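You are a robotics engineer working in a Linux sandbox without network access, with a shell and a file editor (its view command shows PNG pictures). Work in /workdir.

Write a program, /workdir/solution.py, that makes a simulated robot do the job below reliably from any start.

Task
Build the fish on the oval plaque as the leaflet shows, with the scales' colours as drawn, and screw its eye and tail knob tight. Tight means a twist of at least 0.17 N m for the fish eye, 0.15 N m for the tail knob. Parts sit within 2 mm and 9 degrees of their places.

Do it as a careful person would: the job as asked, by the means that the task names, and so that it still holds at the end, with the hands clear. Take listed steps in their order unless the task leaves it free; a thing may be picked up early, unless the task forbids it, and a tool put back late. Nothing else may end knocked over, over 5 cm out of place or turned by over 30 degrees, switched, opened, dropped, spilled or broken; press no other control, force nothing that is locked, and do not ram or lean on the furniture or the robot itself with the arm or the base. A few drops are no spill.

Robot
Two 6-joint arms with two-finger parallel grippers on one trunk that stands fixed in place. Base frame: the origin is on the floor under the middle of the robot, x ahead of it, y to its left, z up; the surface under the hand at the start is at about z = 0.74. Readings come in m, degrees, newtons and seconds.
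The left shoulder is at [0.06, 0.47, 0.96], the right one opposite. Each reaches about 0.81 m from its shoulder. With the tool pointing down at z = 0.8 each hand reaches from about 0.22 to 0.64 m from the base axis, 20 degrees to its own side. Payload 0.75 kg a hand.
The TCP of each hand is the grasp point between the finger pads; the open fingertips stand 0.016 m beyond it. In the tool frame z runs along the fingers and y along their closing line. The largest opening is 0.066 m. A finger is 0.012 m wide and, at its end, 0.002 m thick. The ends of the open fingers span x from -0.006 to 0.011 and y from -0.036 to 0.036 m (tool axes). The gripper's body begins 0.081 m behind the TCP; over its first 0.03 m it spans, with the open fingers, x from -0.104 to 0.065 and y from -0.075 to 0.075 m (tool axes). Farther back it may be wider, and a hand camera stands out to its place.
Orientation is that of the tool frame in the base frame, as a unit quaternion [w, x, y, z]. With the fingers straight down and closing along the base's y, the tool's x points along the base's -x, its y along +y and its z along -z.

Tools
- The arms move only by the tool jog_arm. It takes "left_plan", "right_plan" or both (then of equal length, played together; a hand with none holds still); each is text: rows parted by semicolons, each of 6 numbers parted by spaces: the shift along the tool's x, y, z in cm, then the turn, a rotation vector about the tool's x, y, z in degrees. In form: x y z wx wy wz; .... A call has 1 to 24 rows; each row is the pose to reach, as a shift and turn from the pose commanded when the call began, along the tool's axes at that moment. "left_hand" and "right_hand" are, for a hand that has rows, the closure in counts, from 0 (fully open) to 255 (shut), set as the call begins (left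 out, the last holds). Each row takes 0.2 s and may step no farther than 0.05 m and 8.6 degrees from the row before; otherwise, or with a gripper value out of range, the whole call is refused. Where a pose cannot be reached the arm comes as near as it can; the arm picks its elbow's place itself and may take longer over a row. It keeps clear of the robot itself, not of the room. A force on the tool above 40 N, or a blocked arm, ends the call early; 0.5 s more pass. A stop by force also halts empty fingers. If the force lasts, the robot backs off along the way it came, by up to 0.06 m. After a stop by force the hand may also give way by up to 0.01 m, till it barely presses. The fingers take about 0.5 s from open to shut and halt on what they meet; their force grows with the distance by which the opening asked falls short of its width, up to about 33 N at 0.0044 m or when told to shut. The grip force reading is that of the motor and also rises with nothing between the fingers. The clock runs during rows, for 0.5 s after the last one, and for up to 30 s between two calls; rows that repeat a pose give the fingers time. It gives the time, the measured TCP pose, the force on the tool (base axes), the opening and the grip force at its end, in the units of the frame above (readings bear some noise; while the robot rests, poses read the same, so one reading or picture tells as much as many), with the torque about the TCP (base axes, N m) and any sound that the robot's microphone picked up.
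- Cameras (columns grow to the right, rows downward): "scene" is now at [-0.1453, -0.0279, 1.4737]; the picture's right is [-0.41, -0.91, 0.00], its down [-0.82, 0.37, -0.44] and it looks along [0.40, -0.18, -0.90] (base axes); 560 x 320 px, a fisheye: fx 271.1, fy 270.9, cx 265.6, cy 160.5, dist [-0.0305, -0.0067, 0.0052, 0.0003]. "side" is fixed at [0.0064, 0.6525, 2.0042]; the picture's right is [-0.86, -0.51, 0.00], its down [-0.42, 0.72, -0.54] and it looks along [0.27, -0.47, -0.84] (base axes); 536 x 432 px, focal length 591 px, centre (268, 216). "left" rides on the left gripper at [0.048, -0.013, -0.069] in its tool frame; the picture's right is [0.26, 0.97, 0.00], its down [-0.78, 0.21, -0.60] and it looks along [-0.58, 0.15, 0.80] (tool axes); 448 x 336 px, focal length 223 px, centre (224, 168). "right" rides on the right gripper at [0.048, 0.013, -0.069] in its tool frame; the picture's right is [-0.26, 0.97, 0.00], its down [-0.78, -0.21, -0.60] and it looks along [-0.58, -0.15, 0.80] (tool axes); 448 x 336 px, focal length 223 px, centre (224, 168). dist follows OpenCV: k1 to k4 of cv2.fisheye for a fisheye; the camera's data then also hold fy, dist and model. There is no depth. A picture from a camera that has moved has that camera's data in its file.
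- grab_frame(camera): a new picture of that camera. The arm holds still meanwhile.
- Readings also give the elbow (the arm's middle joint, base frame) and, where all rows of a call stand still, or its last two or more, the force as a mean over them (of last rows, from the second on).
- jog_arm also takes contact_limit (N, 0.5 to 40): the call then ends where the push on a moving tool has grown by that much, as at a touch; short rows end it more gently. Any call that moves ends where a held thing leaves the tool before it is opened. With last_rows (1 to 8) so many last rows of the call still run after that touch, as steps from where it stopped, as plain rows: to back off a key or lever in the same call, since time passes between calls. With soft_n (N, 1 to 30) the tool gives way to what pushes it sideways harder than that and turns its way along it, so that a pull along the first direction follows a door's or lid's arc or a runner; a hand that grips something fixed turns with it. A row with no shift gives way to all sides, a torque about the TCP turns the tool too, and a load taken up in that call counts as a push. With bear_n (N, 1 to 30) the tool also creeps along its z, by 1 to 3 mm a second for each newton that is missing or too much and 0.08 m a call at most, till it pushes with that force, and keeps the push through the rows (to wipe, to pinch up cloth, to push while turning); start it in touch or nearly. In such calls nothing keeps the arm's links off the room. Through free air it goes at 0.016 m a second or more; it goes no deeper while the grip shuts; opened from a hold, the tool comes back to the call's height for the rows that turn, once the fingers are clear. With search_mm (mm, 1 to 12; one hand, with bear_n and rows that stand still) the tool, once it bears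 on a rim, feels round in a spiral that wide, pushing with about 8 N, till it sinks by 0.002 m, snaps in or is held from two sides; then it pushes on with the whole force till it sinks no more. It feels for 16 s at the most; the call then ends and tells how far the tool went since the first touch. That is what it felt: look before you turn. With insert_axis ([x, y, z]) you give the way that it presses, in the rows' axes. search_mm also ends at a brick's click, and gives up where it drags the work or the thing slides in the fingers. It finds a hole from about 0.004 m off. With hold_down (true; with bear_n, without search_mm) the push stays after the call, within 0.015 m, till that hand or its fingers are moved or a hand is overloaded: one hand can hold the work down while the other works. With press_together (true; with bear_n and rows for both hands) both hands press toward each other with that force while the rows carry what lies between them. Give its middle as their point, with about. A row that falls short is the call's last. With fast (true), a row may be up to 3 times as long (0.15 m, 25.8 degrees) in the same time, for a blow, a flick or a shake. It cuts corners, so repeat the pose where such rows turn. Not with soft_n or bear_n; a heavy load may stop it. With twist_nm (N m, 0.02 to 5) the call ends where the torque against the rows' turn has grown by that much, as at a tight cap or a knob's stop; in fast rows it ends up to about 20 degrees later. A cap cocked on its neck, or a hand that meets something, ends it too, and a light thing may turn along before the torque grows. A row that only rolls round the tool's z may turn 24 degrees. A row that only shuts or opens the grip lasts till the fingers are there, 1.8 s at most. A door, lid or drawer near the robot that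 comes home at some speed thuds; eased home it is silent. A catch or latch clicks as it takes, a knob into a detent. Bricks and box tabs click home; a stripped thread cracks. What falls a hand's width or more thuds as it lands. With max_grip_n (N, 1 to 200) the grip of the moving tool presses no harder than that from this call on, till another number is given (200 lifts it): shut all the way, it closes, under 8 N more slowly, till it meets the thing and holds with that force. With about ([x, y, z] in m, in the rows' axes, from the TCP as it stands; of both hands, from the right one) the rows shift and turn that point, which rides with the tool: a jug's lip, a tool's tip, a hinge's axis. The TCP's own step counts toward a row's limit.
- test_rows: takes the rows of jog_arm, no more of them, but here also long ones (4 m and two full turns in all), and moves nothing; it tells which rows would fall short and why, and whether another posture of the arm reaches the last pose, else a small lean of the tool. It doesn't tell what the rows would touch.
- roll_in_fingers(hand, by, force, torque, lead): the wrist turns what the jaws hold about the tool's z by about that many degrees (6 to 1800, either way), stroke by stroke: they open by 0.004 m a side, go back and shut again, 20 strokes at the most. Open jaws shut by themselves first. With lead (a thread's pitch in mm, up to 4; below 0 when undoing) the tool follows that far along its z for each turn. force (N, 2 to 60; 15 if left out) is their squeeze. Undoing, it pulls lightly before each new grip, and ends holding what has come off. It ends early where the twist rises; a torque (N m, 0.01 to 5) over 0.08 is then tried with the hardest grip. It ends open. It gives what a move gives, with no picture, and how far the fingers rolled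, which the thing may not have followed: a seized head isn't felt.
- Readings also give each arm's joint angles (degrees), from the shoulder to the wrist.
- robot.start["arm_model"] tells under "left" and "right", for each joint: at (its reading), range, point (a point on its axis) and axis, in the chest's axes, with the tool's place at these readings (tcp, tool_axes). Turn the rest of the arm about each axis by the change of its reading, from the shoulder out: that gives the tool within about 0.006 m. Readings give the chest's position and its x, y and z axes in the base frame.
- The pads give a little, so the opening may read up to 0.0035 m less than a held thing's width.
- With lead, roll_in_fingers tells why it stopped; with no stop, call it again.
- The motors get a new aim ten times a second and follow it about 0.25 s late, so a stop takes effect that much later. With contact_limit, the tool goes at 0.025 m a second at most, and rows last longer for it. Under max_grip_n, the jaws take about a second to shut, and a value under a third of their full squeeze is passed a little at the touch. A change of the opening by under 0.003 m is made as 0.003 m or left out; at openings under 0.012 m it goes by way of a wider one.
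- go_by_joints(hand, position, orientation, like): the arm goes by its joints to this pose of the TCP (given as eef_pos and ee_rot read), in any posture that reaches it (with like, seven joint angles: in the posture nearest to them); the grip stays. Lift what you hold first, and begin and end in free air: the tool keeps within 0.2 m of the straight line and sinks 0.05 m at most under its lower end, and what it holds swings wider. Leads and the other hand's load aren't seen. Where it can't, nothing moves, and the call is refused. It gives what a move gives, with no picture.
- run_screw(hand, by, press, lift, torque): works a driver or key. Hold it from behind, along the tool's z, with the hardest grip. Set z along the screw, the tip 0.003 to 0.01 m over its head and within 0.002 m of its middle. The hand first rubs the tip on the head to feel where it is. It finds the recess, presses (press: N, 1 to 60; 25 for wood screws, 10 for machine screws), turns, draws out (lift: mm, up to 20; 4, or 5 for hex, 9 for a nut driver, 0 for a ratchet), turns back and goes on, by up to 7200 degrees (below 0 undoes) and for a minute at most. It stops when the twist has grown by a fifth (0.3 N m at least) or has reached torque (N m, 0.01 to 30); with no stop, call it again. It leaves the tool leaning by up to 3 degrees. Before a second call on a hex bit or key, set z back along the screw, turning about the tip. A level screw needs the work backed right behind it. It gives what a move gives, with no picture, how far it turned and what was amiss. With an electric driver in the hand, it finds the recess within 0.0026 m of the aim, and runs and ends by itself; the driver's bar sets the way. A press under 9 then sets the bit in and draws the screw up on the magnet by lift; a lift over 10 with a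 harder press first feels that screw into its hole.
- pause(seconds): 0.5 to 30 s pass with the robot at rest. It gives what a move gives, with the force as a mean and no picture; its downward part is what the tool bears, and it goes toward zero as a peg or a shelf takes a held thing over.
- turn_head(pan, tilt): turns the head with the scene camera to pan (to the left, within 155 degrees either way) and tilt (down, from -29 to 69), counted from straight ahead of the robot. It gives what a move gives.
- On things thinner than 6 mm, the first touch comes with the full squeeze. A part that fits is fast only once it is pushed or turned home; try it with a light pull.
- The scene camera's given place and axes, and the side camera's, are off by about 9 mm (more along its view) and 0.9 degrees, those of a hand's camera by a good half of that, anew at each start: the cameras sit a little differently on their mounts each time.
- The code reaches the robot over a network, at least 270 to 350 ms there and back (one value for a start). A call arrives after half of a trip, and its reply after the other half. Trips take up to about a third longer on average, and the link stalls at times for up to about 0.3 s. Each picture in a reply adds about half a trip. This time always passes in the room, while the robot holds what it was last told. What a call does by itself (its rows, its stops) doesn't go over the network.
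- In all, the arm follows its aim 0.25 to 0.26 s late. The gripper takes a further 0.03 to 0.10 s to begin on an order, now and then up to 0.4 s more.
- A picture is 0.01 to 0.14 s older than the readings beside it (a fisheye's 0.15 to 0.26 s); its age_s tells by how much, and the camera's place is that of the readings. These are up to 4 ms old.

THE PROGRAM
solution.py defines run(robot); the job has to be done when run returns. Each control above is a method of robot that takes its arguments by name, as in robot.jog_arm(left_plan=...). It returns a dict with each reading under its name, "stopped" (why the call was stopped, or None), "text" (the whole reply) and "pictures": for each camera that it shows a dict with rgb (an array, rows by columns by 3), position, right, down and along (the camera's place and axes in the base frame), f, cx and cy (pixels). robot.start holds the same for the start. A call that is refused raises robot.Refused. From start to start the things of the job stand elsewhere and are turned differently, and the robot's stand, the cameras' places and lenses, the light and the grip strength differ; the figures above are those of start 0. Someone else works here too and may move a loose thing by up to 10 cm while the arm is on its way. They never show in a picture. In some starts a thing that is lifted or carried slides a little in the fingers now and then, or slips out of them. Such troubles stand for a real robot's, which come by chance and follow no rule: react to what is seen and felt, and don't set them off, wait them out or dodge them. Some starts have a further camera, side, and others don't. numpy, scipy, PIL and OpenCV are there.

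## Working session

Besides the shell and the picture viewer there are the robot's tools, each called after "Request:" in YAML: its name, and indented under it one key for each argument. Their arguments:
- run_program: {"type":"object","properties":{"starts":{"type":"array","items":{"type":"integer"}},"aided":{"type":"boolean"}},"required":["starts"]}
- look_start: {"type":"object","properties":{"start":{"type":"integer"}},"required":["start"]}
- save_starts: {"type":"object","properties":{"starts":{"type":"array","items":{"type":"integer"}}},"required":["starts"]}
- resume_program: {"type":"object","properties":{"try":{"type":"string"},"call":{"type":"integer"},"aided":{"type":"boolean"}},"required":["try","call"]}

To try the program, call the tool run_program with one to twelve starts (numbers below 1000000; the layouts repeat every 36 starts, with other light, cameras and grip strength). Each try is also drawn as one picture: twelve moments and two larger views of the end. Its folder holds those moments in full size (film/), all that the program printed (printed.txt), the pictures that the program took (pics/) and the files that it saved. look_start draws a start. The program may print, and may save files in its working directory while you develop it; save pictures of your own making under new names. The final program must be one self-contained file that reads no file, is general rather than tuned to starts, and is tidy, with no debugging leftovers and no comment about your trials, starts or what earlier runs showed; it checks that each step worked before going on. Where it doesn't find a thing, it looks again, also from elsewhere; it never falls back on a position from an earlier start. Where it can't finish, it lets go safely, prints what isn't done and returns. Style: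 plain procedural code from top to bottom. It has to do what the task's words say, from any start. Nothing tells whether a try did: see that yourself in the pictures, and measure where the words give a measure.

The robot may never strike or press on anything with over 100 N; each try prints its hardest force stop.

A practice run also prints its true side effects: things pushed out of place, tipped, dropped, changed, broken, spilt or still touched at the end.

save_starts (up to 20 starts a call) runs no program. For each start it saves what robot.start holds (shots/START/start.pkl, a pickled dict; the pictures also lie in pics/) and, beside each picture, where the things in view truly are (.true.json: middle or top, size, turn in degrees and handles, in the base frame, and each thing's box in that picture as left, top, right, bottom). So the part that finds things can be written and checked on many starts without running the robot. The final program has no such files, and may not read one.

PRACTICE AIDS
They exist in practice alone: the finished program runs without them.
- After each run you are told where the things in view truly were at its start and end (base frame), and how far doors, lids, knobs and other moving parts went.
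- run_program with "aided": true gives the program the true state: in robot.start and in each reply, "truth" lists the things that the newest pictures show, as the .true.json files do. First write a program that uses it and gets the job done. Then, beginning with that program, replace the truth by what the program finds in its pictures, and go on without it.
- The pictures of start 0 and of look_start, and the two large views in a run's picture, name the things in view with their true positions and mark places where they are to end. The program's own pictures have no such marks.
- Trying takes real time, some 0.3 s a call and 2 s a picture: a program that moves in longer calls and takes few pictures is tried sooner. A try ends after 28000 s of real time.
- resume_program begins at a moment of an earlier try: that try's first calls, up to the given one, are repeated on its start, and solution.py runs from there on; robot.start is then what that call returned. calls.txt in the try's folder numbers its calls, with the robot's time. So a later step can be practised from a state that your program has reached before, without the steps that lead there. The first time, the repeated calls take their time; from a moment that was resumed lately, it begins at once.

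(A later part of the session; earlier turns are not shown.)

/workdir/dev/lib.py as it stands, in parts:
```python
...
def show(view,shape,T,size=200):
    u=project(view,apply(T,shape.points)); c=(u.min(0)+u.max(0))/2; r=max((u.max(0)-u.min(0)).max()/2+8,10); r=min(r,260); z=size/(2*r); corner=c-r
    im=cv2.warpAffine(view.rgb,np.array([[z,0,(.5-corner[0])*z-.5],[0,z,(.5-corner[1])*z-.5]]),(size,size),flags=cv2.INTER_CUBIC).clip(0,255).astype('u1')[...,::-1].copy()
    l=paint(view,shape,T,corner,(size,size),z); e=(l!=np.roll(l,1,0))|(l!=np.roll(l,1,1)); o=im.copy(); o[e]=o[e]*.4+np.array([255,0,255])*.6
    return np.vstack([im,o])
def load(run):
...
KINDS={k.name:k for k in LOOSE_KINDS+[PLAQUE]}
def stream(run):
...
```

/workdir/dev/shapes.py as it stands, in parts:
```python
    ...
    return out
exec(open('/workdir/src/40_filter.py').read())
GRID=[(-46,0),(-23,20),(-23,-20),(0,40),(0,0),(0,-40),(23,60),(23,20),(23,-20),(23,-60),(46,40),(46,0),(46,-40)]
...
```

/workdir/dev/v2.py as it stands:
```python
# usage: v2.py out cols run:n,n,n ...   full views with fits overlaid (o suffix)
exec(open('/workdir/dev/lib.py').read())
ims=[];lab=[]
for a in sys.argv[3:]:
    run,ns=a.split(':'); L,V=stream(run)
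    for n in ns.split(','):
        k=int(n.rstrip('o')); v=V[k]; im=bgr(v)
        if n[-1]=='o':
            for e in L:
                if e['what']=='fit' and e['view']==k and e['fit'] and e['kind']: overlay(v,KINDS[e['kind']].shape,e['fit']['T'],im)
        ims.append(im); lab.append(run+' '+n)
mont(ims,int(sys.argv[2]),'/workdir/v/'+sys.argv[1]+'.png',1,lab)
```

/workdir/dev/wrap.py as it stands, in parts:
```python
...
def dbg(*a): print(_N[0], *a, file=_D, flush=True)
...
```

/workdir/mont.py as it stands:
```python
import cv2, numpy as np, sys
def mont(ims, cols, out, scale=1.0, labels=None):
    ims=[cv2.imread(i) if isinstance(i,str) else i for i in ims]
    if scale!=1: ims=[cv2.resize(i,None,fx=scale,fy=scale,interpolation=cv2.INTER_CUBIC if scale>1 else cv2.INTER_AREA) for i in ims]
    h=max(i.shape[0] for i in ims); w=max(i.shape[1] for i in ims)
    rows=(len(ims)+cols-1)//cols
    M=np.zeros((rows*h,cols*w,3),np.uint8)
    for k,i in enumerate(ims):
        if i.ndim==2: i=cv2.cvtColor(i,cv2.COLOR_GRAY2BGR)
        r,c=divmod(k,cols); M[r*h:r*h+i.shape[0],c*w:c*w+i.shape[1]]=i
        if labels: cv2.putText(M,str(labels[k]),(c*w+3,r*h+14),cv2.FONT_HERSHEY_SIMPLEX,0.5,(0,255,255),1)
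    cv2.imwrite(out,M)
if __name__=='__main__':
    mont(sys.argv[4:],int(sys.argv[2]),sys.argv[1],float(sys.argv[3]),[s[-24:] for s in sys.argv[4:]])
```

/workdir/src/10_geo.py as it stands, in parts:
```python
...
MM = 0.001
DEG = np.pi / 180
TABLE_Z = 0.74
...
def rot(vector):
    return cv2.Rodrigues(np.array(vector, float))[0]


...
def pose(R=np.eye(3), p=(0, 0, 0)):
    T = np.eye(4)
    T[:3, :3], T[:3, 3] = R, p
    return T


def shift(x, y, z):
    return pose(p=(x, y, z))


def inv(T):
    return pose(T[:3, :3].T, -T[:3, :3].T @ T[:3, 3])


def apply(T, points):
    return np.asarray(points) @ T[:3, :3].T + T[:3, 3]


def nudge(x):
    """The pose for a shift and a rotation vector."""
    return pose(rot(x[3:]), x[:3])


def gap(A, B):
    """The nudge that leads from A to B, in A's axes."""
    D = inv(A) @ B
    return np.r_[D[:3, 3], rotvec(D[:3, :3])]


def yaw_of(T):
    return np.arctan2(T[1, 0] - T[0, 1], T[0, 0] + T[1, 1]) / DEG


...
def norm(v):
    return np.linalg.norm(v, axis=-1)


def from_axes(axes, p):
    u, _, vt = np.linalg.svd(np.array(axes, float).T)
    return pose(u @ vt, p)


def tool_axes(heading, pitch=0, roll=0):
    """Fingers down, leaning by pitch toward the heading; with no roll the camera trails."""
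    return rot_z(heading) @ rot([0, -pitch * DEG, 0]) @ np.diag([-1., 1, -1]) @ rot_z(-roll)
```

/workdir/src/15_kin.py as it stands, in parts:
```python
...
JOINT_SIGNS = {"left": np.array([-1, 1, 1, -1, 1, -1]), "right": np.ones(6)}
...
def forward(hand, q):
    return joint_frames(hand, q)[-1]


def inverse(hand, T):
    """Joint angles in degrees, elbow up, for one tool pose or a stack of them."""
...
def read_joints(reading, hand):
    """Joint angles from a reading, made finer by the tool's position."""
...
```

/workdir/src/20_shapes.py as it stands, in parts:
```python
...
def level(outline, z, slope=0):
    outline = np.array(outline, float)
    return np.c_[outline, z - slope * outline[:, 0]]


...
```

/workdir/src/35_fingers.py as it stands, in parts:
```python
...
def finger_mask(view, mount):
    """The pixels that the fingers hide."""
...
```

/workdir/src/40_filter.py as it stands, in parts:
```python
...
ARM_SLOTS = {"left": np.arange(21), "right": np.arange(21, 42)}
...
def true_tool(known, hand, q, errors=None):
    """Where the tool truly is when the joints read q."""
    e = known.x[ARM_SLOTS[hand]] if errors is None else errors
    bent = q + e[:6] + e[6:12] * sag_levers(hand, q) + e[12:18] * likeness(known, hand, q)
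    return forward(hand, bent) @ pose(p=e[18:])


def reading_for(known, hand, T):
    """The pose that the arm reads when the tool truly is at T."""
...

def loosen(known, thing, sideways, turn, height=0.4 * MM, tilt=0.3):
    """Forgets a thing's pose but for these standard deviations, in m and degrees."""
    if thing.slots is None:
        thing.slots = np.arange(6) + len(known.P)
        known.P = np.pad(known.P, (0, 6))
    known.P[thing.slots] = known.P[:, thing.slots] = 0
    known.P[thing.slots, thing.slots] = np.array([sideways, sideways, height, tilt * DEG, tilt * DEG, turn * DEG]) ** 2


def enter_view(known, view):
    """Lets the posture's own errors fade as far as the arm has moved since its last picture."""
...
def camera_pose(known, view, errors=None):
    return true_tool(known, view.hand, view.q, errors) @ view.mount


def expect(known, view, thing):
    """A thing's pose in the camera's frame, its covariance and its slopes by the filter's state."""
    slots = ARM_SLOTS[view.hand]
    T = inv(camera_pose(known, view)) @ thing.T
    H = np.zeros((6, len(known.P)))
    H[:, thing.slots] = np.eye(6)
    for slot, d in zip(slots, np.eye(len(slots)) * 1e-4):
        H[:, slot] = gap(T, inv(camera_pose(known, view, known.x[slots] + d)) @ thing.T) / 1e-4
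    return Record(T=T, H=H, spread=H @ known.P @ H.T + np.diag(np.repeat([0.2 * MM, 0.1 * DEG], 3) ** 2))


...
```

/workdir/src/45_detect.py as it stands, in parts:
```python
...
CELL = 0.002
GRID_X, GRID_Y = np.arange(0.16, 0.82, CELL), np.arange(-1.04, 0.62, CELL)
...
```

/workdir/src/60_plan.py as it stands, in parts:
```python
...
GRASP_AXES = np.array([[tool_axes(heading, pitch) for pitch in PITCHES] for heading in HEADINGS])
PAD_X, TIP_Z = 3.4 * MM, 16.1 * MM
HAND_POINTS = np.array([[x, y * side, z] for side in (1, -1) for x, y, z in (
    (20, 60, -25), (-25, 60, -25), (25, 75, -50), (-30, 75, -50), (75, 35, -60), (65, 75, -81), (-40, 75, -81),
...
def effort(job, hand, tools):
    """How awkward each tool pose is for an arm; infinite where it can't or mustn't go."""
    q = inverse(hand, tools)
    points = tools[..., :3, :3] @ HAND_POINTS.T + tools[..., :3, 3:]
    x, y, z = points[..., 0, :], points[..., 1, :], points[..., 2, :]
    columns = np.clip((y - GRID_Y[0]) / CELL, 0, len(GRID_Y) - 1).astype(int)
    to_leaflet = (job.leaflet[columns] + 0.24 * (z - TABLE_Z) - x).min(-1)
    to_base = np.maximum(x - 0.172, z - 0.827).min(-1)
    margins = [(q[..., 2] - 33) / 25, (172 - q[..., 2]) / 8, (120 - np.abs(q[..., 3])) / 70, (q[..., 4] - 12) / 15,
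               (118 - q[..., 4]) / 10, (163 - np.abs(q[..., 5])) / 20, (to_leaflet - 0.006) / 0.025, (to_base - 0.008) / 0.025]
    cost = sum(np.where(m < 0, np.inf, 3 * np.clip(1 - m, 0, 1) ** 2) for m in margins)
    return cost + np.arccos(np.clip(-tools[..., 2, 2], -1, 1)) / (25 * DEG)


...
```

```bash
cd /workdir && python3 - <<'EOF'
import re
for l in open('runs/011_start1/dbg.txt'):
    m=re.findall(r'\[([^\]]*)\]',l); n=int(l.split()[0])
    d,dq,tr,miss=[[float(x) for x in s.split()] for s in m]
    if n<=104:
        j=max(range(6),key=lambda k:abs(d[k]))
        if (n-5)%20==0: print('\njoint',j+1)
        print('(%+.2f %+.2f t%+.2f o%.2f)'%(d[j],dq[j],tr[j],max(abs(v) for k,v in enumerate(dq) if k!=j)),end=' ')
    else: print(('\n' if n==105 else '')+' '.join(l.split()[:3]),'+' if d[0]>0 else '-',tr,miss)
EOF
```

```text
(+0.00 -0.00 t-0.06 o0.05) (+0.00 +0.00 t-0.07 o0.02) 
joint 1
(+0.10 +0.00 t+0.03 o0.54) (+0.10 +0.05 t+0.08 o0.02) (+0.10 +0.10 t+0.09 o0.03) (+0.10 +0.02 t+0.17 o0.05) (+0.10 +0.23 t+0.04 o0.02) (+0.10 +0.02 t+0.12 o0.03) (-0.10 -0.00 t+0.02 o0.02) (-0.10 +0.01 t-0.09 o0.03) (-0.10 -0.01 t-0.18 o0.01) (-0.10 -0.07 t-0.21 o0.06) (-0.10 -0.09 t-0.22 o0.10) (-0.10 -0.10 t-0.23 o0.10) (-0.10 -0.00 t-0.32 o0.30) (-0.10 -0.21 t-0.21 o0.01) (-0.10 -0.04 t-0.27 o0.06) (-0.10 -0.24 t-0.13 o0.10) (+0.10 -0.00 t-0.03 o0.01) (+0.10 -0.01 t+0.08 o0.03) (+0.10 +0.01 t+0.17 o0.02) (+0.10 +0.17 t+0.09 o0.10) 
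joint 2
(+0.25 +0.04 t-0.23 o0.40) (+0.25 +0.10 t-0.09 o0.02) (+0.25 +0.53 t-0.36 o0.16) (+0.25 +0.03 t-0.14 o0.01) (+0.25 +0.42 t-0.31 o0.05) (+0.25 +0.24 t-0.30 o0.07) (-0.25 -0.02 t-0.53 o0.07) (-0.25 +0.03 t-0.81 o0.06) (-0.25 +0.00 t-1.06 o0.10) (-0.25 -0.04 t-1.28 o0.16) (-0.25 -0.00 t-1.52 o0.08) (-0.25 -0.07 t-1.70 o0.20) (-0.25 -0.05 t-1.90 o0.02) (-0.25 -0.48 t-1.66 o0.60) (-0.25 -0.14 t-1.77 o0.20) (-0.25 -0.19 t-1.83 o0.11) (+0.25 -0.07 t-1.50 o0.07) (+0.25 -0.01 t-1.24 o0.22) (+0.25 -0.01 t-0.98 o0.10) (+0.25 -0.03 t-0.70 o0.04) 
joint 3
(+0.25 +0.03 t-0.15 o0.09) (+0.25 +0.29 t-0.18 o0.20) (+0.25 +0.17 t-0.10 o0.11) (+0.25 +0.27 t-0.12 o0.20) (+0.25 +0.29 t-0.16 o0.04) (+0.25 +0.29 t-0.20 o0.10) (-0.25 +0.03 t-0.48 o0.02) (-0.25 +0.02 t-0.74 o0.22) (-0.25 -0.17 t-0.82 o0.05) (-0.25 -0.18 t-0.90 o0.03) (-0.25 -0.37 t-0.77 o0.11) (-0.25 -0.24 t-0.78 o0.13) (-0.25 -0.10 t-0.94 o0.10) (-0.25 -0.30 t-0.89 o0.10) (-0.25 -0.21 t-0.93 o0.10) (-0.25 -0.03 t-1.15 o0.10) (+0.25 -0.04 t-0.86 o0.06) (+0.25 -0.01 t-0.60 o0.01) (+0.25 -0.01 t-0.34 o0.10) (+0.25 +0.10 t-0.19 o0.10) 
joint 4
(+0.20 +0.10 t+0.20 o0.30) (+0.20 +0.00 t+0.40 o0.09) (+0.20 +0.00 t+0.60 o0.20) (+0.20 +0.51 t+0.28 o0.04) (+0.20 +0.00 t+0.48 o0.00) (+0.20 +0.49 t+0.19 o0.10) (-0.20 -0.00 t-0.00 o0.08) (-0.20 -0.00 t-0.20 o0.04) (-0.20 -0.50 t+0.10 o0.02) (-0.20 +0.00 t-0.10 o0.00) (-0.20 -0.00 t-0.30 o0.01) (-0.20 -0.61 t+0.11 o0.04) (-0.20 +0.00 t-0.09 o0.00) (-0.20 -0.09 t-0.21 o0.03) (-0.20 -0.51 t+0.10 o0.02) (-0.20 +0.00 t-0.10 o0.01) (+0.20 -0.00 t+0.10 o0.02) (+0.20 +0.00 t+0.30 o0.01) (+0.20 +0.00 t+0.50 o0.06) (+0.20 +0.51 t+0.20 o0.20) 
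joint 5
(+0.20 -0.09 t+0.33 o0.02) (+0.20 +0.61 t-0.08 o0.10) (+0.20 -0.01 t+0.13 o0.02) (+0.20 +0.00 t+0.33 o0.00) (+0.20 +0.10 t+0.43 o0.03) (+0.20 -0.01 t+0.64 o0.10) (-0.20 +0.03 t+0.40 o0.08) (-0.20 +0.09 t+0.12 o0.02) (-0.20 -0.00 t-0.08 o0.08) (-0.20 -0.01 t-0.27 o0.02) (-0.20 -0.32 t-0.15 o0.20) (-0.20 -0.01 t-0.34 o0.01) (-0.20 -0.17 t-0.38 o0.21) (-0.20 -0.49 t-0.08 o0.40) (-0.20 -0.01 t-0.28 o0.02) (-0.20 -0.33 t-0.15 o0.30) (+0.20 +0.02 t+0.03 o0.12) (+0.20 +0.10 t+0.13 o0.04) (+0.20 +0.08 t+0.25 o0.04) (+0.20 +0.12 t+0.33 o0.10) 
105 1 0 + [0.15, -0.23, 0.09, 0.39, -0.47, 0.18] [1.62, -0.07, 5.7]
106 1 0 + [0.19, -0.26, 0.1, 0.2, -0.39, 0.18] [0.1, 0.45, -0.15]
107 1 0 + [0.2, -0.1, -0.19, 0.41, -0.07, 0.18] [-0.01, -0.82, -0.11]
108 1 0 + [0.27, -0.1, -0.01, 0.2, -0.18, 0.58] [0.57, 0.61, 0.73]
109 1 0 + [0.15, -0.21, -0.1, 0.19, 0.03, 0.38] [-0.65, 0.54, -1.14]
110 1 0 + [0.07, -0.11, -0.08, 0.3, -0.16, 0.18] [-0.38, 0.07, 0.8]
111 1 0 - [-0.1, -0.73, -0.69, -0.09, 0.44, 0.08] [-4.12, -0.37, -6.6]
112 1 0 - [-0.03, -1.32, -1.26, -0.2, 0.66, -0.02] [-3.55, -2.74, -6.36]
113 1 0 - [-0.01, -1.66, -0.86, -0.09, 0.14, -0.22] [0.53, -0.11, -0.83]
114 1 0 - [-0.01, -1.73, -0.98, -0.19, 0.45, -0.02] [0.11, 0.52, -1.09]
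115 1 0 - [0.1, -1.6, -1.0, -0.29, 0.22, 0.08] [-0.01, -0.55, 0.75]
116 1 0 - [0.06, -1.74, -0.86, -0.41, 0.2, 0.08] [0.28, 1.07, -0.5]
117 2 0 + [0.11, -1.11, -0.21, 0.07, -0.17, -0.12] [4.32, 0.83, 7.1]
118 2 0 + [0.2, -0.53, -0.38, 0.31, 0.25, 0.28] [1.91, -0.25, 3.35]
119 2 0 + [0.1, -0.23, 0.07, 0.31, -0.28, -0.12] [0.99, 1.58, 3.99]
120 2 0 + [0.17, -0.13, -0.18, 0.4, 0.15, -0.12] [0.47, -0.59, -0.37]
121 2 0 + [0.31, -0.09, -0.28, 0.17, 0.23, 0.38] [-0.05, -0.46, -0.14]
122 2 0 + [0.3, -0.33, 0.05, 0.21, -0.29, 0.38] [-0.18, -0.03, -0.3]
123 2 0 - [-0.01, -0.89, -0.59, -0.2, 0.23, 0.08] [-5.02, 0.23, -6.3]
124 2 0 - [0.05, -1.54, -0.78, -0.31, 0.05, -0.02] [-2.65, -2.04, -5.16]
125 2 0 - [-0.05, -1.51, -1.12, -0.31, 0.52, 0.08] [-0.77, 0.39, -1.33]
126 2 0 - [-0.01, -1.58, -0.96, -0.19, 0.38, 0.18] [0.91, -0.08, 0.01]
127 2 0 - [-0.05, -1.77, -0.87, -0.21, 0.03, -0.02] [-0.81, -0.05, -0.95]
128 2 0 - [-0.2, -1.64, -1.0, 0.01, 0.24, -0.22] [0.08, 0.57, 0.19]
129 5 0 + [0.13, -0.98, -0.35, -0.12, -0.15, 0.38] [4.42, 0.73, 7.31]
130 5 0 + [0.26, -0.41, -0.02, 0.09, -0.18, 0.38] [3.41, 0.55, 5.35]
131 5 0 + [0.13, -0.15, -0.07, 0.38, -0.18, 0.18] [0.09, 0.18, 1.59]
132 5 0 + [0.03, -0.18, -0.08, -0.02, -0.17, -0.02] [-1.13, 1.41, -0.17]
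133 5 0 + [0.25, -0.11, -0.2, 0.29, 0.23, 0.18] [1.95, -1.46, -0.04]
134 5 0 + [0.19, -0.3, 0.05, 0.3, -0.24, 0.28] [-0.58, 0.07, -0.3]
135 5 0 - [-0.13, -0.91, -0.55, -0.1, 0.26, -0.22] [-5.02, 0.33, -6.5]
136 5 0 - [-0.02, -1.48, -0.93, -0.2, 0.2, -0.22] [-2.95, -2.74, -5.36]
137 5 0 - [-0.14, -1.78, -0.68, 0.1, 0.13, -0.32] [0.73, 0.59, -1.23]
138 5 0 - [-0.07, -1.66, -0.88, -0.12, 0.12, -0.22] [-0.79, -0.28, -0.09]
139 5 0 - [0.02, -1.57, -1.18, -0.28, 0.53, 0.18] [-0.0, -0.15, -0.75]
140 5 0 - [0.22, -1.62, -0.63, -0.18, -0.19, 0.38] [1.98, -0.53, 1.9]
141 2 3 + [0.36, -0.9, -0.15, 0.19, -0.05, 0.48] [5.22, 1.03, 7.01]
142 2 3 + [0.32, -0.28, -0.09, 0.18, -0.18, 0.58] [0.71, 0.95, 4.55]
143 2 3 + [0.19, 0.08, -0.31, 0.31, 0.03, 0.18] [-0.31, 0.38, 1.59]
144 2 3 + [0.31, 0.05, -0.31, 0.11, 0.0, 0.48] [0.07, -0.29, -0.17]
145 2 3 + [-0.01, -0.07, -0.28, 0.4, 0.03, -0.02] [-0.85, 1.14, -0.64]
146 2 3 + [0.22, -0.08, -0.19, -0.08, -0.07, 0.38] [0.32, -0.03, 0.3]
147 2 3 - [-0.01, -0.69, -0.75, -0.4, 0.55, 0.18] [-3.92, 0.03, -6.4]
148 2 3 - [0.0, -1.24, -0.69, -0.19, 0.01, -0.22] [-1.85, -2.04, -3.56]
149 2 3 - [0.03, -1.75, -0.8, -0.08, 0.24, -0.12] [-0.47, -0.91, -4.03]
150 2 3 - [0.09, -1.51, -1.01, -0.29, 0.22, 0.08] [-0.69, -0.18, 0.71]
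151 2 3 - [0.13, -1.73, -0.81, -0.08, -0.07, 0.18] [0.59, -0.65, -0.75]
152 2 3 - [0.04, -1.72, -0.72, -0.21, 0.12, 0.18] [0.68, 1.77, 0.3]
```

```bash
cd /workdir && cat > dev/v3.py <<'EOF'
# usage: v3.py out cols size run:n,n ...   zoomed part fits
exec(open('/workdir/dev/lib.py').read())
ims=[];lab=[]
for a in sys.argv[4:]:
    run,ns=a.split(':'); L,V=stream(run)
    for n in ns.split(','):
        for e in L:
            if e['what']=='fit' and e['view']==int(n) and e['fit'] and e['kind'] and e['kind']!='plaque':
                ims.append(show(V[int(n)],KINDS[e['kind']].shape,e['fit']['T'],int(sys.argv[3]))); lab.append('%s %.2f'%(n,e['fit']['score']))
mont(ims,int(sys.argv[2]),'/workdir/v/'+sys.argv[1]+'.png',1,lab)
EOF
python3 dev/v2.py a 3 010_start1:67,69,74,116,120,145o; python3 dev/v3.py b 5 280 010_start1:85,110,116,138 010_start13:92
```

```text
(no output)
```

View /workdir/v/a.png

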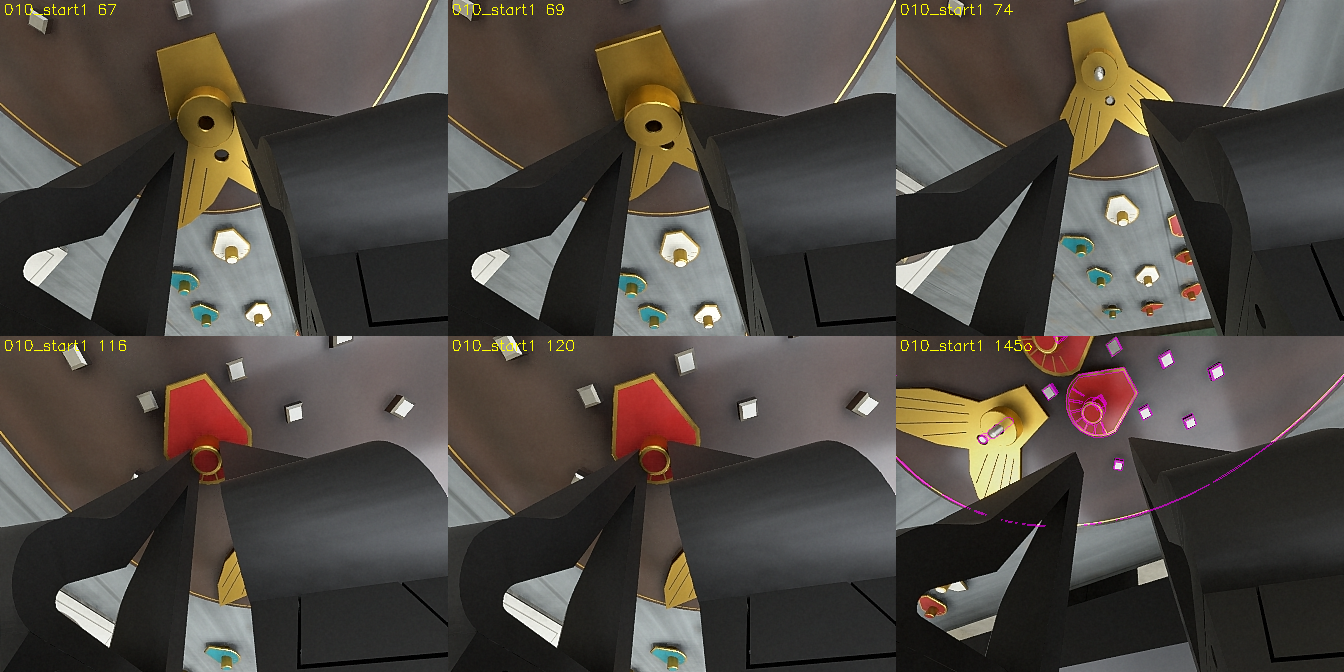

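View /workdir/v/b.png

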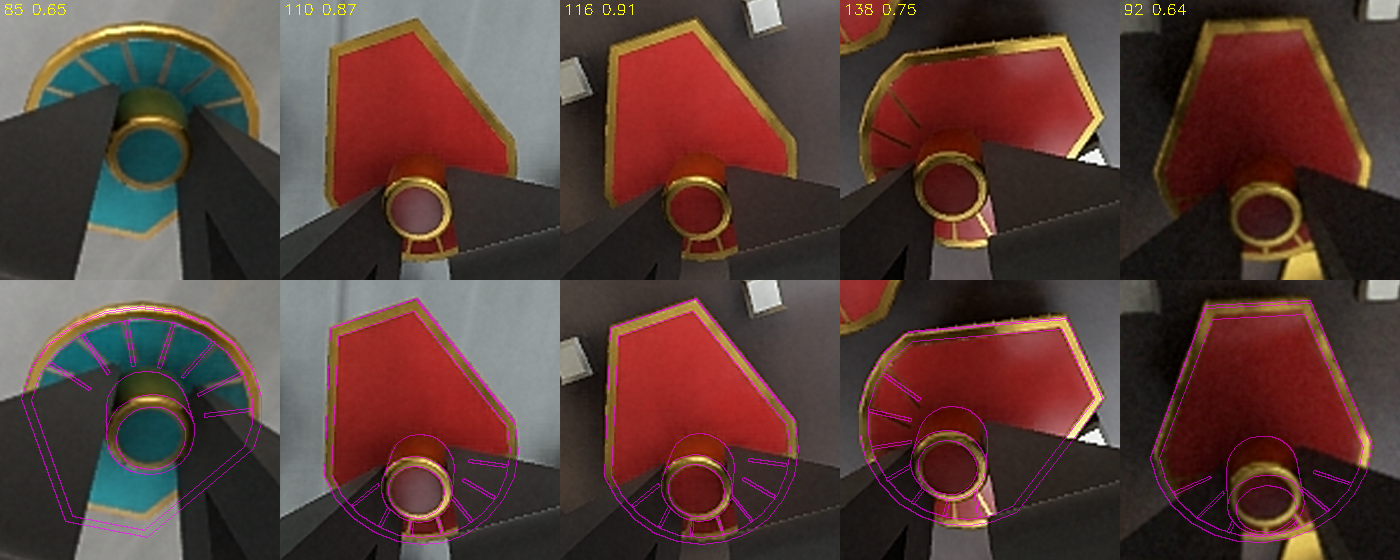

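```bash
cd /workdir && sed -n 1,60p dev/shapes.py | cut -c1-260; echo ...; sed -n 100,145p dev/shapes.py | cut -c1-260; python3 dev/v3.py b 5 280 010_start1:81,106,128,123 010_start13:82
```

```text
import sys; sys.path.insert(0,'/workdir/dev'); sys.path.insert(0,'/workdir')
import os; os.environ['OMP_NUM_THREADS']='1'; os.environ['OPENBLAS_NUM_THREADS']='1'
import pickle, time
exec(open('/workdir/src/10_geo.py').read()); exec(open('/workdir/src/30_fit.py').read())
from mont import mont
np.set_printoptions(suppress=True,linewidth=200,precision=2)
def circle(r,x=0,y=0,n=24):
    a=np.arange(n)*2*np.pi/n; return np.c_[x+r*np.cos(a),y+r*np.sin(a)]
def at(o,z,slope=0):
    o=np.array(o,float); return np.c_[o,z-slope*o[:,0]]
def face(label,o,z,slope=0): return [(label,at(o,z,slope),False)]
def wall(label,o,z0,z1,slope=0): return [(label,np.r_[at(o,z0,slope),at(o,z1,slope)],True)]
def stroke(label,pts,w,z,slope=0):
    out=[]; pts=np.array(pts,float)
    for a,b in zip(pts,pts[1:]):
        n=(b-a)[::-1]*[1,-1]*w/2/norm(b-a); out+=face(label,[a+n,b+n,b-n,a-n],z,slope)
    return out
def make_shape(faces):
    ends=np.cumsum([len(f[1]) for f in faces]); starts=np.r_[0,ends[:-1]]; P=np.concatenate([f[1] for f in faces])*MM
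    return Record(points=P,starts=starts,faces=[(f[0],slice(a,b),f[2]) for f,a,b in zip(faces,starts,ends)],labels=max(f[0] for f in faces),radius=norm(P[:,:2]).max())
def polar(r,a): return np.array([r*np.cos(a*DEG),r*np.sin(a*DEG)]).T
def scale(g):
    def outline(w):
        a=np.linspace(g.a0,360-g.a0,13)
        return np.r_[polar(1,a)*[g.rx-w,g.ry-w]+[g.cx,0],[[g.xe-w,-g.ye+w*.6],[g.xe-w,g.ye-w*.6]]]
    s=g.sl/20
    f=wall(1,outline(0),g.z0-g.t,g.z0,s)+face(2,outline(0),g.z0,s)+face(3,outline(g.w),g.z0,s)
    for k in range(-3,4): f+=stroke(4,[polar(g.r1,180+k*g.da),polar(g.r2,180+k*g.db)*[1,g.ey/15]],.4,g.z0,s)
    f+=[(5,np.r_[at(circle(g.rk),g.z0,s),at(circle(g.rk),g.h-g.ch)],True)]+face(6,circle(g.rk),g.h-g.ch)+face(7,circle(g.rc),g.h)
    return make_shape(f)
G0={}
G0['scale']=dict(a0=90,rx=17,ry=19.5,cx=0,xe=26,ye=7,w=1.3,z0=9,sl=3,t=1.5,r1=9,r2=15.5,da=24,db=24,ey=17,rk=6.3,h=21,ch=.8,rc=4.7)
def mkview(p,free=None,soft=.6):
    rgb=p['rgb'].astype('f4')
    if free is None: free=~grow(cv2.morphologyEx((blur(rgb.max(2),1)<60).astype('u1'),cv2.MORPH_OPEN,np.ones((13,13))),4)
    return Record(rgb=rgb,f=p['f'],centre=np.array([p['cx'],p['cy']])-.5,free=free,softness=soft,C=from_axes([p['right'],p['down'],p['along']],p['position']))
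def show(view,shape,T,size=200):
    u=project(view,apply(T,shape.points)); c=(u.min(0)+u.max(0))/2; r=max((u.max(0)-u.min(0)).max()/2+6,10); r=min(r,260); z=size/(2*r); corner=c-r
    im=cv2.warpAffine(view.rgb,np.array([[z,0,(.5-corner[0])*z-.5],[0,z,(.5-corner[1])*z-.5]]),(size,size),flags=cv2.INTER_CUBIC).clip(0,255).astype('u1')[...,::-1].copy()
    l=paint(view,shape,T,corner,(size,size),z); e=(l!=np.roll(l,1,0))|(l!=np.roll(l,1,1)); o=im.copy(); o[e]=o[e]*.4+np.array([255,0,255])*.6
    return np.vstack([im,o])
def shapefit(fn,g,views,Ts,fixed=(),levels=((1,1.5),(1,1.),(1,.8),(1,.8)),sig=(.003,.003,.0015,.012,.012,.1),T0s=None,its=2,soft=True):
    g=dict(g); ks=[k for k in g if k not in fixed]; T0s=T0s or list(Ts); prior=np.diag(1/np.array(sig)**2)
    for step,fine in levels:
      for it in range(its):
        sh=fn(Record(**g)); hs=[2. if k[0] in'ad' else .35 for k in ks]
        alt=[(fn(Record(**dict(g,**{k:g[k]+h}))),fn(Record(**dict(g,**{k:g[k]-h})))) for k,h in zip(ks,hs)]
        H=np.diag(1/(np.array(hs)*4)**2); b=0; sc=[]; ds=[]
        for i,v in enumerate(views):
            T0=T0s[i]; d=gap(T0,Ts[i]); T0=T0@pose(rot([0,0,d[5]]),[d[0],d[1],0])
            r=fit_shape(v,sh,T0,np.diag(np.array(sig)**2),[(step,fine)],start=Ts[i]); Ts[i]=r.T; sc.append(r.score)
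            w=open_window(v,sh,r.T,step,fine,v.free); cv=coverage(v,w,sh,r.T); col,left=tint(w,cv,np.ones(len(w.seen))); m=(left**2).sum(1); W=1/(1+m/(4*m.mean()))
            col,left=tint(w,cv,W); B=detail(w,cv)
            pr=step*norm(r.T[:3,3])/v.f*np.r_[1,1,1,np.ones(3)*1.5/sh.radius]
            J=[detail(w,(coverage(v,w,sh,r.T@nudge(d))-coverage(v,w,sh,r.T@nudge(-d)))@col)/(2*d.sum()) for d in np.diag(pr)]
            J+=[detail(w,(coverage(v,w,a,r.T)-coverage(v,w,c,r.T))@col)/(2*h) for (a,c),h in zip(alt,hs)]
            Pm=np.linalg.solve(B.T*W@B+1e-3*np.eye(B.shape[1]),B.T*W)
            J=np.array([(j-B@(Pm@j)).ravel() for j in J],float); JW=J*np.repeat(W,3)/(40*fine**2*(W*m).mean())
            A=JW@J.T; c=JW@left.ravel(); A[:6,:6]+=prior; c[:6]-=prior@r.x
            K=A[6:,:6]@np.linalg.inv(A[:6,:6]); H+=A[6:,6:]-K@A[:6,6:]; b=b+c[6:]-K@c[:6]
...
    o=plate(g,5); return make_shape(wall(1,o,g.z0-g.t,g.z0)+face(2,o,g.z0)+lines(g,3)+boss(g,0))
def tail(g):
    o=plate(g,8); return make_shape(face(1,o,g.z0-g.t)+face(2,o,g.z0)+lines(g,4)+face(8,circle(g.rp,g.xp),g.z0)+boss(g,1))
def bow(x0,x1,y,cy):
    t=np.linspace(-1,1,9); return np.c_[x0+(x1-x0)*t*t,cy+y*t]
def head(g):
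    o=plate(g,12,0); return make_shape(wall(1,o,g.z0-g.t,g.z0)+face(2,o,g.z0)+stroke(3,bow(g.b0,g.b1,g.b2,g.cy),.4,g.z0)+stroke(3,bow(g.c0,g.c1,g.c2,g.cy),.4,g.z0)+stroke(3,[[getattr(g,'m%d'%i),getattr(g,'n%d'%i)] for i in range(4)],.4,g.z0)+boss(g,1))
def pts(a,b,P): return {k+str(i):float(v) for i,p in enumerate(P) for k,v in zip((a,b),p) if v!=0}
G0['fin']=dict(**pts('x','y',[(-25,16),(-4,18),(16.5,14.3),(37,7),(51,0)]),**pts('p','q',[(11,0),(11,4),(11,8)]),**pts('u','v',[(47,0),(36,5),(26,9.7)]),z0=3,t=3,rk=8,rc=7.3,h=18,ch=.7)
G0['tail']=dict(**pts('x','y',[(24.5,11),(-7,18),(-27,38),(-52,51),(-79.5,58),(-69,31),(-55,11),(-40,0)]),**pts('p','q',[(-17.5,22),(-19,16.5),(-25,13.5),(-31,9.5)]),**pts('u','v',[(-52,47),(-74,53),(-66,36),(-58,22)]),z0=3,t=3,rk=11.5,rc=11,h=16,ch=.5,rh=3.3,
hp=lambda P:((np.array(P)-[421,346])*[1,-1]/4)@rot_z(-11.2)[:2,:2]
G0['head']=dict(**pts('x','y',hp([(320,88),(384,116),(462,172),(527,256),(577,345),(598,408),(596,430),(545,478),(465,541),(378,584),(287,611),(217,608)])),**pts('m','n',hp([(586,428),(545,443),(488,471),(471,498)])),b0=-34,b1=-21,b2=56.5,c0=-26.7,c1=-15.7,c2=
def ring3(r,z,x=0): return at(circle(r,x),z)
def knob(g):
    return make_shape(wall(1,circle(g.r),g.z0,g.z1)+face(2,circle(g.r),g.z1)+wall(3,circle(g.r2),g.z2,g.z3)+[(4,np.r_[ring3(g.r3,g.z3),ring3(g.r3*.5,g.z4)],True)])
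def eye(g):
    return make_shape(wall(1,circle(g.r),g.z0,g.z1)+face(2,circle(g.r),g.z1)+[(3,np.r_[ring3(g.r2,g.z2),ring3(g.r3,g.z3),ring3(g.r4,g.z4)],True)]+face(4,circle(g.rp,g.xp),g.zp))
G0['knob']=dict(r=10,z0=.5,z1=12,r2=8.3,z2=13,r3=7.8,z3=15.5,z4=17)
G0['eye']=dict(r=11,z0=.5,z1=12,r2=10.3,z2=13,r3=8.8,z3=17,r4=5,z4=20,rp=5.2,xp=1,zp=20)
if os.path.exists('/workdir/dev/g.pkl'): G0.update(pickle.load(open('/workdir/dev/g.pkl','rb')))
def keep(name,g):
    d=pickle.load(open('/workdir/dev/g.pkl','rb')) if os.path.exists('/workdir/dev/g.pkl') else {}
    d[name]=g; pickle.dump(d,open('/workdir/dev/g.pkl','wb'))
def SH(name): return globals()[name](Record(**G0[name]))
def shapestep(fn,g,obs,fixed,step,fine):
    """obs: (view,T0,spread,T)"""
    g=dict(g); ks=[k for k in g if k not in fixed]; sh=fn(Record(**g)); hs=[3. if k[0] in'ad' else .45 for k in ks]
    alt=[(fn(Record(**dict(g,**{k:g[k]+h}))),fn(Record(**dict(g,**{k:g[k]-h})))) for k,h in zip(ks,hs)]
    H=np.diag(1/(np.array(hs)*3)**2); b=0; sc=[]
    for o in obs:
        v=o.v; r=fit_shape(v,sh,o.T0,o.spread,[(step,fine)],start=o.T)
        if r is None: continue
        o.T=r.T; sc.append(r.score); o.score=r.score
        if r.score<.4: continue
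        w=open_window(v,sh,r.T,step,fine,v.free); B=drawn(v,w,coverage(v,w,sh,r.T)); col,gl,left=tint(w,B,np.ones(len(w.seen),'f4')); m=(left**2).sum(1); W=1/(1+m/(4*m.mean()))
        col,gl,left=tint(w,B,W); B=B*gl
        pr=step*norm(r.T[:3,3])/v.f*np.r_[1,1,1,np.ones(3)*1.5/sh.radius]
        J=[drawn(v,w,(coverage(v,w,sh,r.T@nudge(d))-coverage(v,w,sh,r.T@nudge(-d)))@col)/(2*d.sum()) for d in np.diag(pr)]
        J+=[drawn(v,w,(coverage(v,w,a,r.T)-coverage(v,w,c,r.T))@col)/(2*h) for (a,c),h in zip(alt,hs)]
        Pm=np.linalg.solve(B.T*W@B+1e-2*np.eye(B.shape[1]),B.T*W)
        J=np.array([(j*gl-B@(Pm@(j*gl))).ravel() for j in J],float); JW=J*np.repeat(W,3)/(40*fine**2*(W*m).mean())
        prior=np.linalg.inv(o.spread); A=JW@J.T; c=JW@left.ravel(); A[:6,:6]+=prior; c[:6]-=prior@r.x
        K=A[6:,:6]@np.linalg.inv(A[:6,:6]); H+=A[6:,6:]-K@A[:6,6:]; b=b+c[6:]-K@c[:6]
    for k,x in zip(ks,np.linalg.solve(H,b)): g[k]+=float(x)
    return g,sc,dict(zip(ks,np.sqrt(np.diag(np.linalg.inv(H))).round(2).tolist()))
def gstr(g): return ' '.join('%s=%.2f'%(k,g[k]) for k in g)
```

View /workdir/v/b.png

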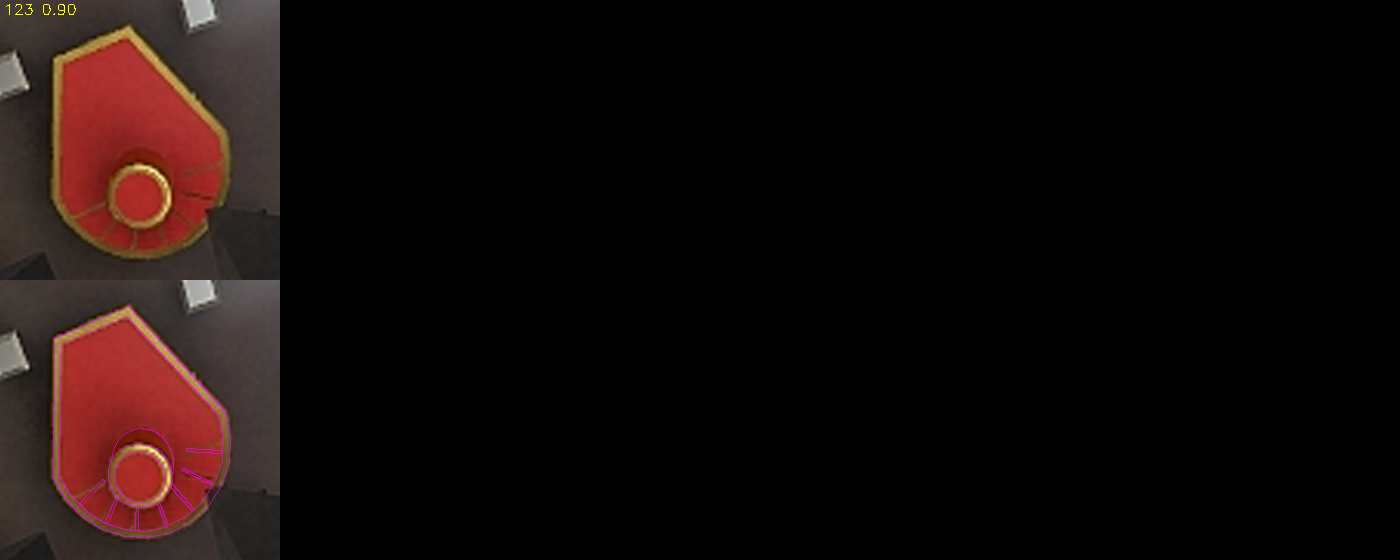

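```bash
cd /workdir && cp -r src /tmp/src_v1 && cat > src/50_move.py <<'EOF'
# ---------------------------------------------------------------- moving and looking

OPEN = 0.066
TRAVEL_Z = TABLE_Z + 0.097
ROOMY_X = 0.39
PARKS = {"left": pose(tool_axes(0), [0.36, 0.47, 0.9]), "right": pose(tool_axes(0), [0.36, -0.47, 0.9])}
TRAIL_RISING = np.array([0.12, -0.22, -0.05, 0.2, 0.25, 0.15])
TRAIL_FALLING = np.array([-0.12, -1.75, -0.95, -0.2, -0.25, -0.15])
HAND_POINTS = np.array([[x, y * side, z] for side in (1, -1) for x, y, z in (
    (4, 20, 16), (20, 60, -25), (-25, 60, -25), (25, 75, -50), (-30, 75, -50), (75, 35, -60), (65, 75, -81),
    (-40, 75, -81), (-104, 40, -81), (-104, 40, -115), (80, 75, -130), (-60, 75, -180))]) * MM


def ask(job, control, **arguments):
    reply = getattr(job.robot, control)(**arguments)
    if "time" in reply:
        job.reading = reply
    return reply


def read_pose(job, arm):
    return forward(arm.hand, read_joints(job.reading, arm.hand))


def tool_pose(job, arm):
    return true_tool(job.known, arm.hand, read_joints(job.reading, arm.hand))


def opening(job, arm):
    return job.reading[arm.hand + "_width"]


def raised(T, height):
    return shift(0, 0, height) @ T


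def at_height(T, z):
    return raised(T, z - T[2, 3])


def swing(job, arm, command):
    """Goes by the joints to a commanded pose in free air; False if the robot finds no way."""
    x, y, z, w = Rotation.from_matrix(command[:3, :3]).as_quat()
    like = np.insert(inverse(arm.hand, command) * JOINT_SIGNS[arm.hand], 2, 0)
    try:
        reply = ask(job, "go_by_joints", hand=arm.hand, position=command[:3, 3].tolist(),
                    orientation=[float(v) for v in (w, x, y, z)], like=like.tolist())
    except job.robot.Refused:
        return False
    arm.command = read_pose(job, arm) if reply["stopped"] else command
    return True


def jog(job, arm, commands, width=None, **options):
    """Plays commanded poses, with rows put in where a step is long; False if the robot stopped."""
    if width is not None:
        options[arm.hand + "_hand"] = int(np.clip(round(255 * (1 - width / OPEN)), 0, 255))
    poses = []
    for A, B in zip([arm.command] + commands, commands):
        step = gap(A, B)
        count = int(max(norm(step[:3]) / 0.047, norm(step[3:]) / (8.3 * DEG))) + 1
        poses += [A @ nudge(step * (i + 1) / count) for i in range(count)]
    for batch in np.array_split(poses, (len(poses) + 23) // 24):
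        rows = [gap(arm.command, T) * np.repeat([100, 1 / DEG], 3) for T in batch]
        plan = "; ".join(" ".join(f"{value:.4f}" for value in row) for row in rows)
        if ask(job, "jog_arm", **{arm.hand + "_plan": plan}, **options)["stopped"]:
            arm.command = read_pose(job, arm)
            return False
        arm.command = batch[-1]
    return True


def set_fingers(job, arm, width, **options):
    jog(job, arm, [arm.command] * 2, width, **options)


def line(hand, start, end, stride):
    """Poses along a straight line; the tool turns as it would if each joint went straight."""
    a, b = inverse(hand, start), inverse(hand, end)
    marks = [forward(hand, a + (b - a) * i / 8) for i in range(9)]
    turn = sum(norm(gap(A, B)[3:]) for A, B in zip(marks, marks[1:]))
    count = int(max(norm(end[:3, 3] - start[:3, 3]) / stride, turn / (7.5 * DEG))) + 1
    return [pose(forward(hand, a + (b - a) * share)[:3, :3], start[:3, 3] + (end[:3, 3] - start[:3, 3]) * share)
            for share in np.arange(1, count + 1) / count]


def follow(job, arm, path, width=None, **options):
    """Takes the tool through true poses; each joint is led by as much as its friction makes it trail."""
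    q = read_joints(job.reading, arm.hand)
    trail = np.clip(inverse(arm.hand, arm.command) - q, TRAIL_FALLING - 0.4, TRAIL_RISING + 0.4)
    commands = []
    for T in path:
        move = inverse(arm.hand, reading_for(job.known, arm.hand, T)) - q
        taut = np.where(move > 0, np.maximum(trail, TRAIL_RISING - 0.05), np.minimum(trail, TRAIL_FALLING + 0.05))
        trail += (taut - trail) * np.clip(np.abs(move) / 0.15, 0, 1)
        trail += (np.where(move > 0, TRAIL_RISING, TRAIL_FALLING) - trail) * np.clip(np.abs(move) / 5, 0, 1)
        q = q + move
        commands.append(forward(arm.hand, q + trail))
    return jog(job, arm, commands, width, **options)


def steer(job, arm, T, width=None, stride=0.006, **options):
    """A short straight move till the tool truly is at T."""
    return follow(job, arm, line(arm.hand, tool_pose(job, arm), T, stride), width, **options)


def rise(job, arm, z=TRAVEL_Z):
    """Straight up, gently at first."""
    T = tool_pose(job, arm)
    heights = [h for h in (0.003, 0.007, 0.013, 0.022, 0.035, 0.055, 0.08) if T[2, 3] + h < z]
    return not heights or follow(job, arm, [raised(T, h) for h in heights] + [at_height(T, z)])


def clearance(job, points):
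    """How far each point keeps from the leaflet and from the robot's stand."""
    x, y, z = np.moveaxis(points, -1, 0)
    columns = np.clip((y - GRID_Y[0]) / CELL, 0, len(GRID_Y) - 1).astype(int)
    return np.minimum(job.leaflet[columns] + 0.24 * (z - TABLE_Z) - x, np.maximum(x - 0.174, z - 0.829))


def way_across(job, arm, start, end):
    """A path between two raised poses on which hand and load keep off the table, leaflet and stand."""
    body = HAND_POINTS if arm.load is None else np.r_[HAND_POINTS, apply(arm.held, level(arm.load.kind.outline, 0))]
    wanted = min([0.03] + [clearance(job, apply(T, body)).min() - 0.003 for T in (start, end)])
    near_start, near_end = (shift(ROOMY_X - T[0, 3], 0, 0) @ T for T in (start, end))
    paths = []
    for stops in ([], [near_start], [near_end], [near_start, near_end]):
        path = sum((line(arm.hand, A, B, 0.035) for A, B in zip([start] + stops, stops + [end])), [])
        path = [raised(T, max(0, TABLE_Z + 0.06 - apply(T, body)[:, 2].min())) for T in path]
        room = min(clearance(job, apply(T, body)).min() for T in path)
        reach = inverse(arm.hand, np.array(path))[:, 2].min() > 25
        paths.append((reach, min(room, wanted), -len(path), path))
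        if reach and room >= wanted:
            break
    return max(paths, key=lambda entry: entry[:3])[3]


def travel(job, arm, T, width=None):
    """Up, across and down till the tool truly is at T. The joints rest best after a way down."""
    if not rise(job, arm):
        return False
    over = at_height(T, max(TRAVEL_Z, T[2, 3] + 0.012))
    return follow(job, arm, way_across(job, arm, tool_pose(job, arm), over) + [over] + line(arm.hand, over, T, 0.012), width)


def park(job, arm):
    rise(job, arm)
    if norm(arm.command[:3, 3] - PARKS[arm.hand][:3, 3]) > 0.04:
        follow(job, arm, way_across(job, arm, tool_pose(job, arm), PARKS[arm.hand]))


def make_room(job, arm, *poses):
    """Parks the other arm if it is near these poses."""
    other, side = (job.arms["left"], 1) if arm.hand == "right" else (job.arms["right"], -1)
    if min(side * (other.command[1, 3] - T[1, 3]) for T in poses) < 0.3:
        park(job, other)


def look(job, arm):
    """A new picture of a hand's camera."""
    picture = ask(job, "grab_frame", camera=arm.hand)["pictures"][arm.hand]
    view = Record(rgb=picture["rgb"].astype(np.float32), f=picture["f"], softness=0.6, hand=arm.hand,
                  centre=np.array([picture["cx"], picture["cy"]]) - 0.5, width=opening(job, arm), mount=arm.mount,
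                  q=inverse(arm.hand, stated_camera(picture) @ inv(arm.stated_mount)))
    view.free = ~finger_mask(view, arm.mount)
    enter_view(job.known, view)
    return view


def stated_camera(picture):
    return from_axes([picture["right"], picture["down"], picture["along"]], picture["position"])


def aimed_at(arm, point, axes, distance):
    """The tool pose with these axes from which a point shows above the fingers."""
    return pose(axes, point - axes @ apply(arm.mount, np.array([0, -0.36, 0.93]) * distance))


EOF
python3 - <<'EOF'
import re
def sub(f,a,b,n=1):
    s=open(f).read(); assert a in s,(f,a); open(f,'w').write(s.replace(a,b) if n==0 else s.replace(a,b,n))
# filter: fitted things ride on the plaque
sub('src/40_filter.py','''def expect(known, view, thing):
    """A thing's pose in the camera's frame, its covariance and its slopes by the filter's state."""
    slots = ARM_SLOTS[view.hand]
    T = inv(camera_pose(known, view)) @ thing.T
    H = np.zeros((6, len(known.P)))
    H[:, thing.slots] = np.eye(6)
    for slot, d in zip(slots, np.eye(len(slots)) * 1e-4):
        H[:, slot] = gap(T, inv(camera_pose(known, view, known.x[slots] + d)) @ thing.T) / 1e-4
    return Record(T=T, H=H, spread=H @ known.P @ H.T + np.diag(np.repeat([0.2 * MM, 0.1 * DEG], 3) ** 2))
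''','''def expect(known, view, thing, seat=np.eye(4), play=variances(0.2 * MM, 0.1, 0.2 * MM, 0.1)):
    """The pose in the camera's frame of a thing, or of a part that has some play on a seat of it,
    with its covariance and its slopes by the filter's state."""
    slots = ARM_SLOTS[view.hand]
    T = inv(camera_pose(known, view)) @ thing.T @ seat
    H = np.zeros((6, len(known.P)))
    H[:, thing.slots] = carried_to(seat)
    for slot, d in zip(slots, np.eye(len(slots)) * 1e-4):
        H[:, slot] = gap(T, inv(camera_pose(known, view, known.x[slots] + d)) @ thing.T @ seat) / 1e-4
    return Record(T=T, H=H, play=play, spread=H @ known.P @ H.T + play)
''')
sub('src/40_filter.py','''def loosen(known, thing, sideways, turn, height=0.4 * MM, tilt=0.3):
    """Forgets a thing's pose but for these standard deviations, in m and degrees."""''','''def variances(sideways, turn, height, tilt):
    """The covariance of a pose with these standard deviations, in m and degrees."""
    return np.diag(np.array([sideways, sideways, height, tilt * DEG, tilt * DEG, turn * DEG]) ** 2)


def loosen(known, thing, sideways, turn, height=0.4 * MM, tilt=0.3):
    """Forgets a thing's pose but for these standard deviations."""''')
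sub('src/40_filter.py','''    known.P[thing.slots, thing.slots] = np.array([sideways, sideways, height, tilt * DEG, tilt * DEG, turn * DEG]) ** 2
''','''    known.P[np.ix_(thing.slots, thing.slots)] = variances(sideways, turn, height, tilt)


def jostle(known, thing, sideways, turn):
    """Allows for a thing having slid on the table by about this much."""
    known.P[np.ix_(thing.slots, thing.slots)] += variances(sideways, turn, 0, 0)
''')
sub('src/10_geo.py','''def yaw_of(T):''','''def carried_to(T):
    """The matrix that turns a small nudge of a frame into that of a frame at T in it."""
    R = T[:3, :3].T
    return np.block([[R, R @ np.cross(T[:3, 3], np.eye(3))], [np.zeros((3, 3)), R]])


def tilt_of(T):
    return np.arccos(np.clip(T[2, 2], -1, 1)) / DEG


def yaw_of(T):''')
sub('src/60_plan.py',open('src/60_plan.py').read().split('PAD_X, TIP_Z = 3.4 * MM, 16.1 * MM\n')[1].split('SPOTS =')[0],'')
s=open('src/60_plan.py').read()
a=s.index('    points = tools[..., :3, :3] @ HAND_POINTS.T'); b=s.index('    cost = sum(np.where(m < 0')
s=s[:a]+'''    room = clearance(job, np.swapaxes(tools[..., :3, :3] @ HAND_POINTS.T + tools[..., :3, 3:], -1, -2)).min(-1)
    margins = [(q[..., 2] - 33) / 25, (172 - q[..., 2]) / 8, (120 - np.abs(q[..., 3])) / 70, (q[..., 4] - 12) / 15,
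               (118 - q[..., 4]) / 10, (163 - np.abs(q[..., 5])) / 20, (room - 0.006) / 0.025]
'''+s[b:]
open('src/60_plan.py','w').write(s)
EOF
python3 - <<'EOF'
exec(open('/workdir/dev/lib.py').read())
S=pose(rot([.3,.5,-.8]),[.1,-.2,.05]); x=np.array([1,2,3,4,5,-6])*1e-5
print(gap(S,nudge(x)@S)*1e5, carried_to(S)@x*1e5)
EOF
```

```text
[-1.6   0.95  0.92  2.52  5.88 -6.  ] [-1.6   0.95  0.92  2.52  5.88 -6.  ]
```

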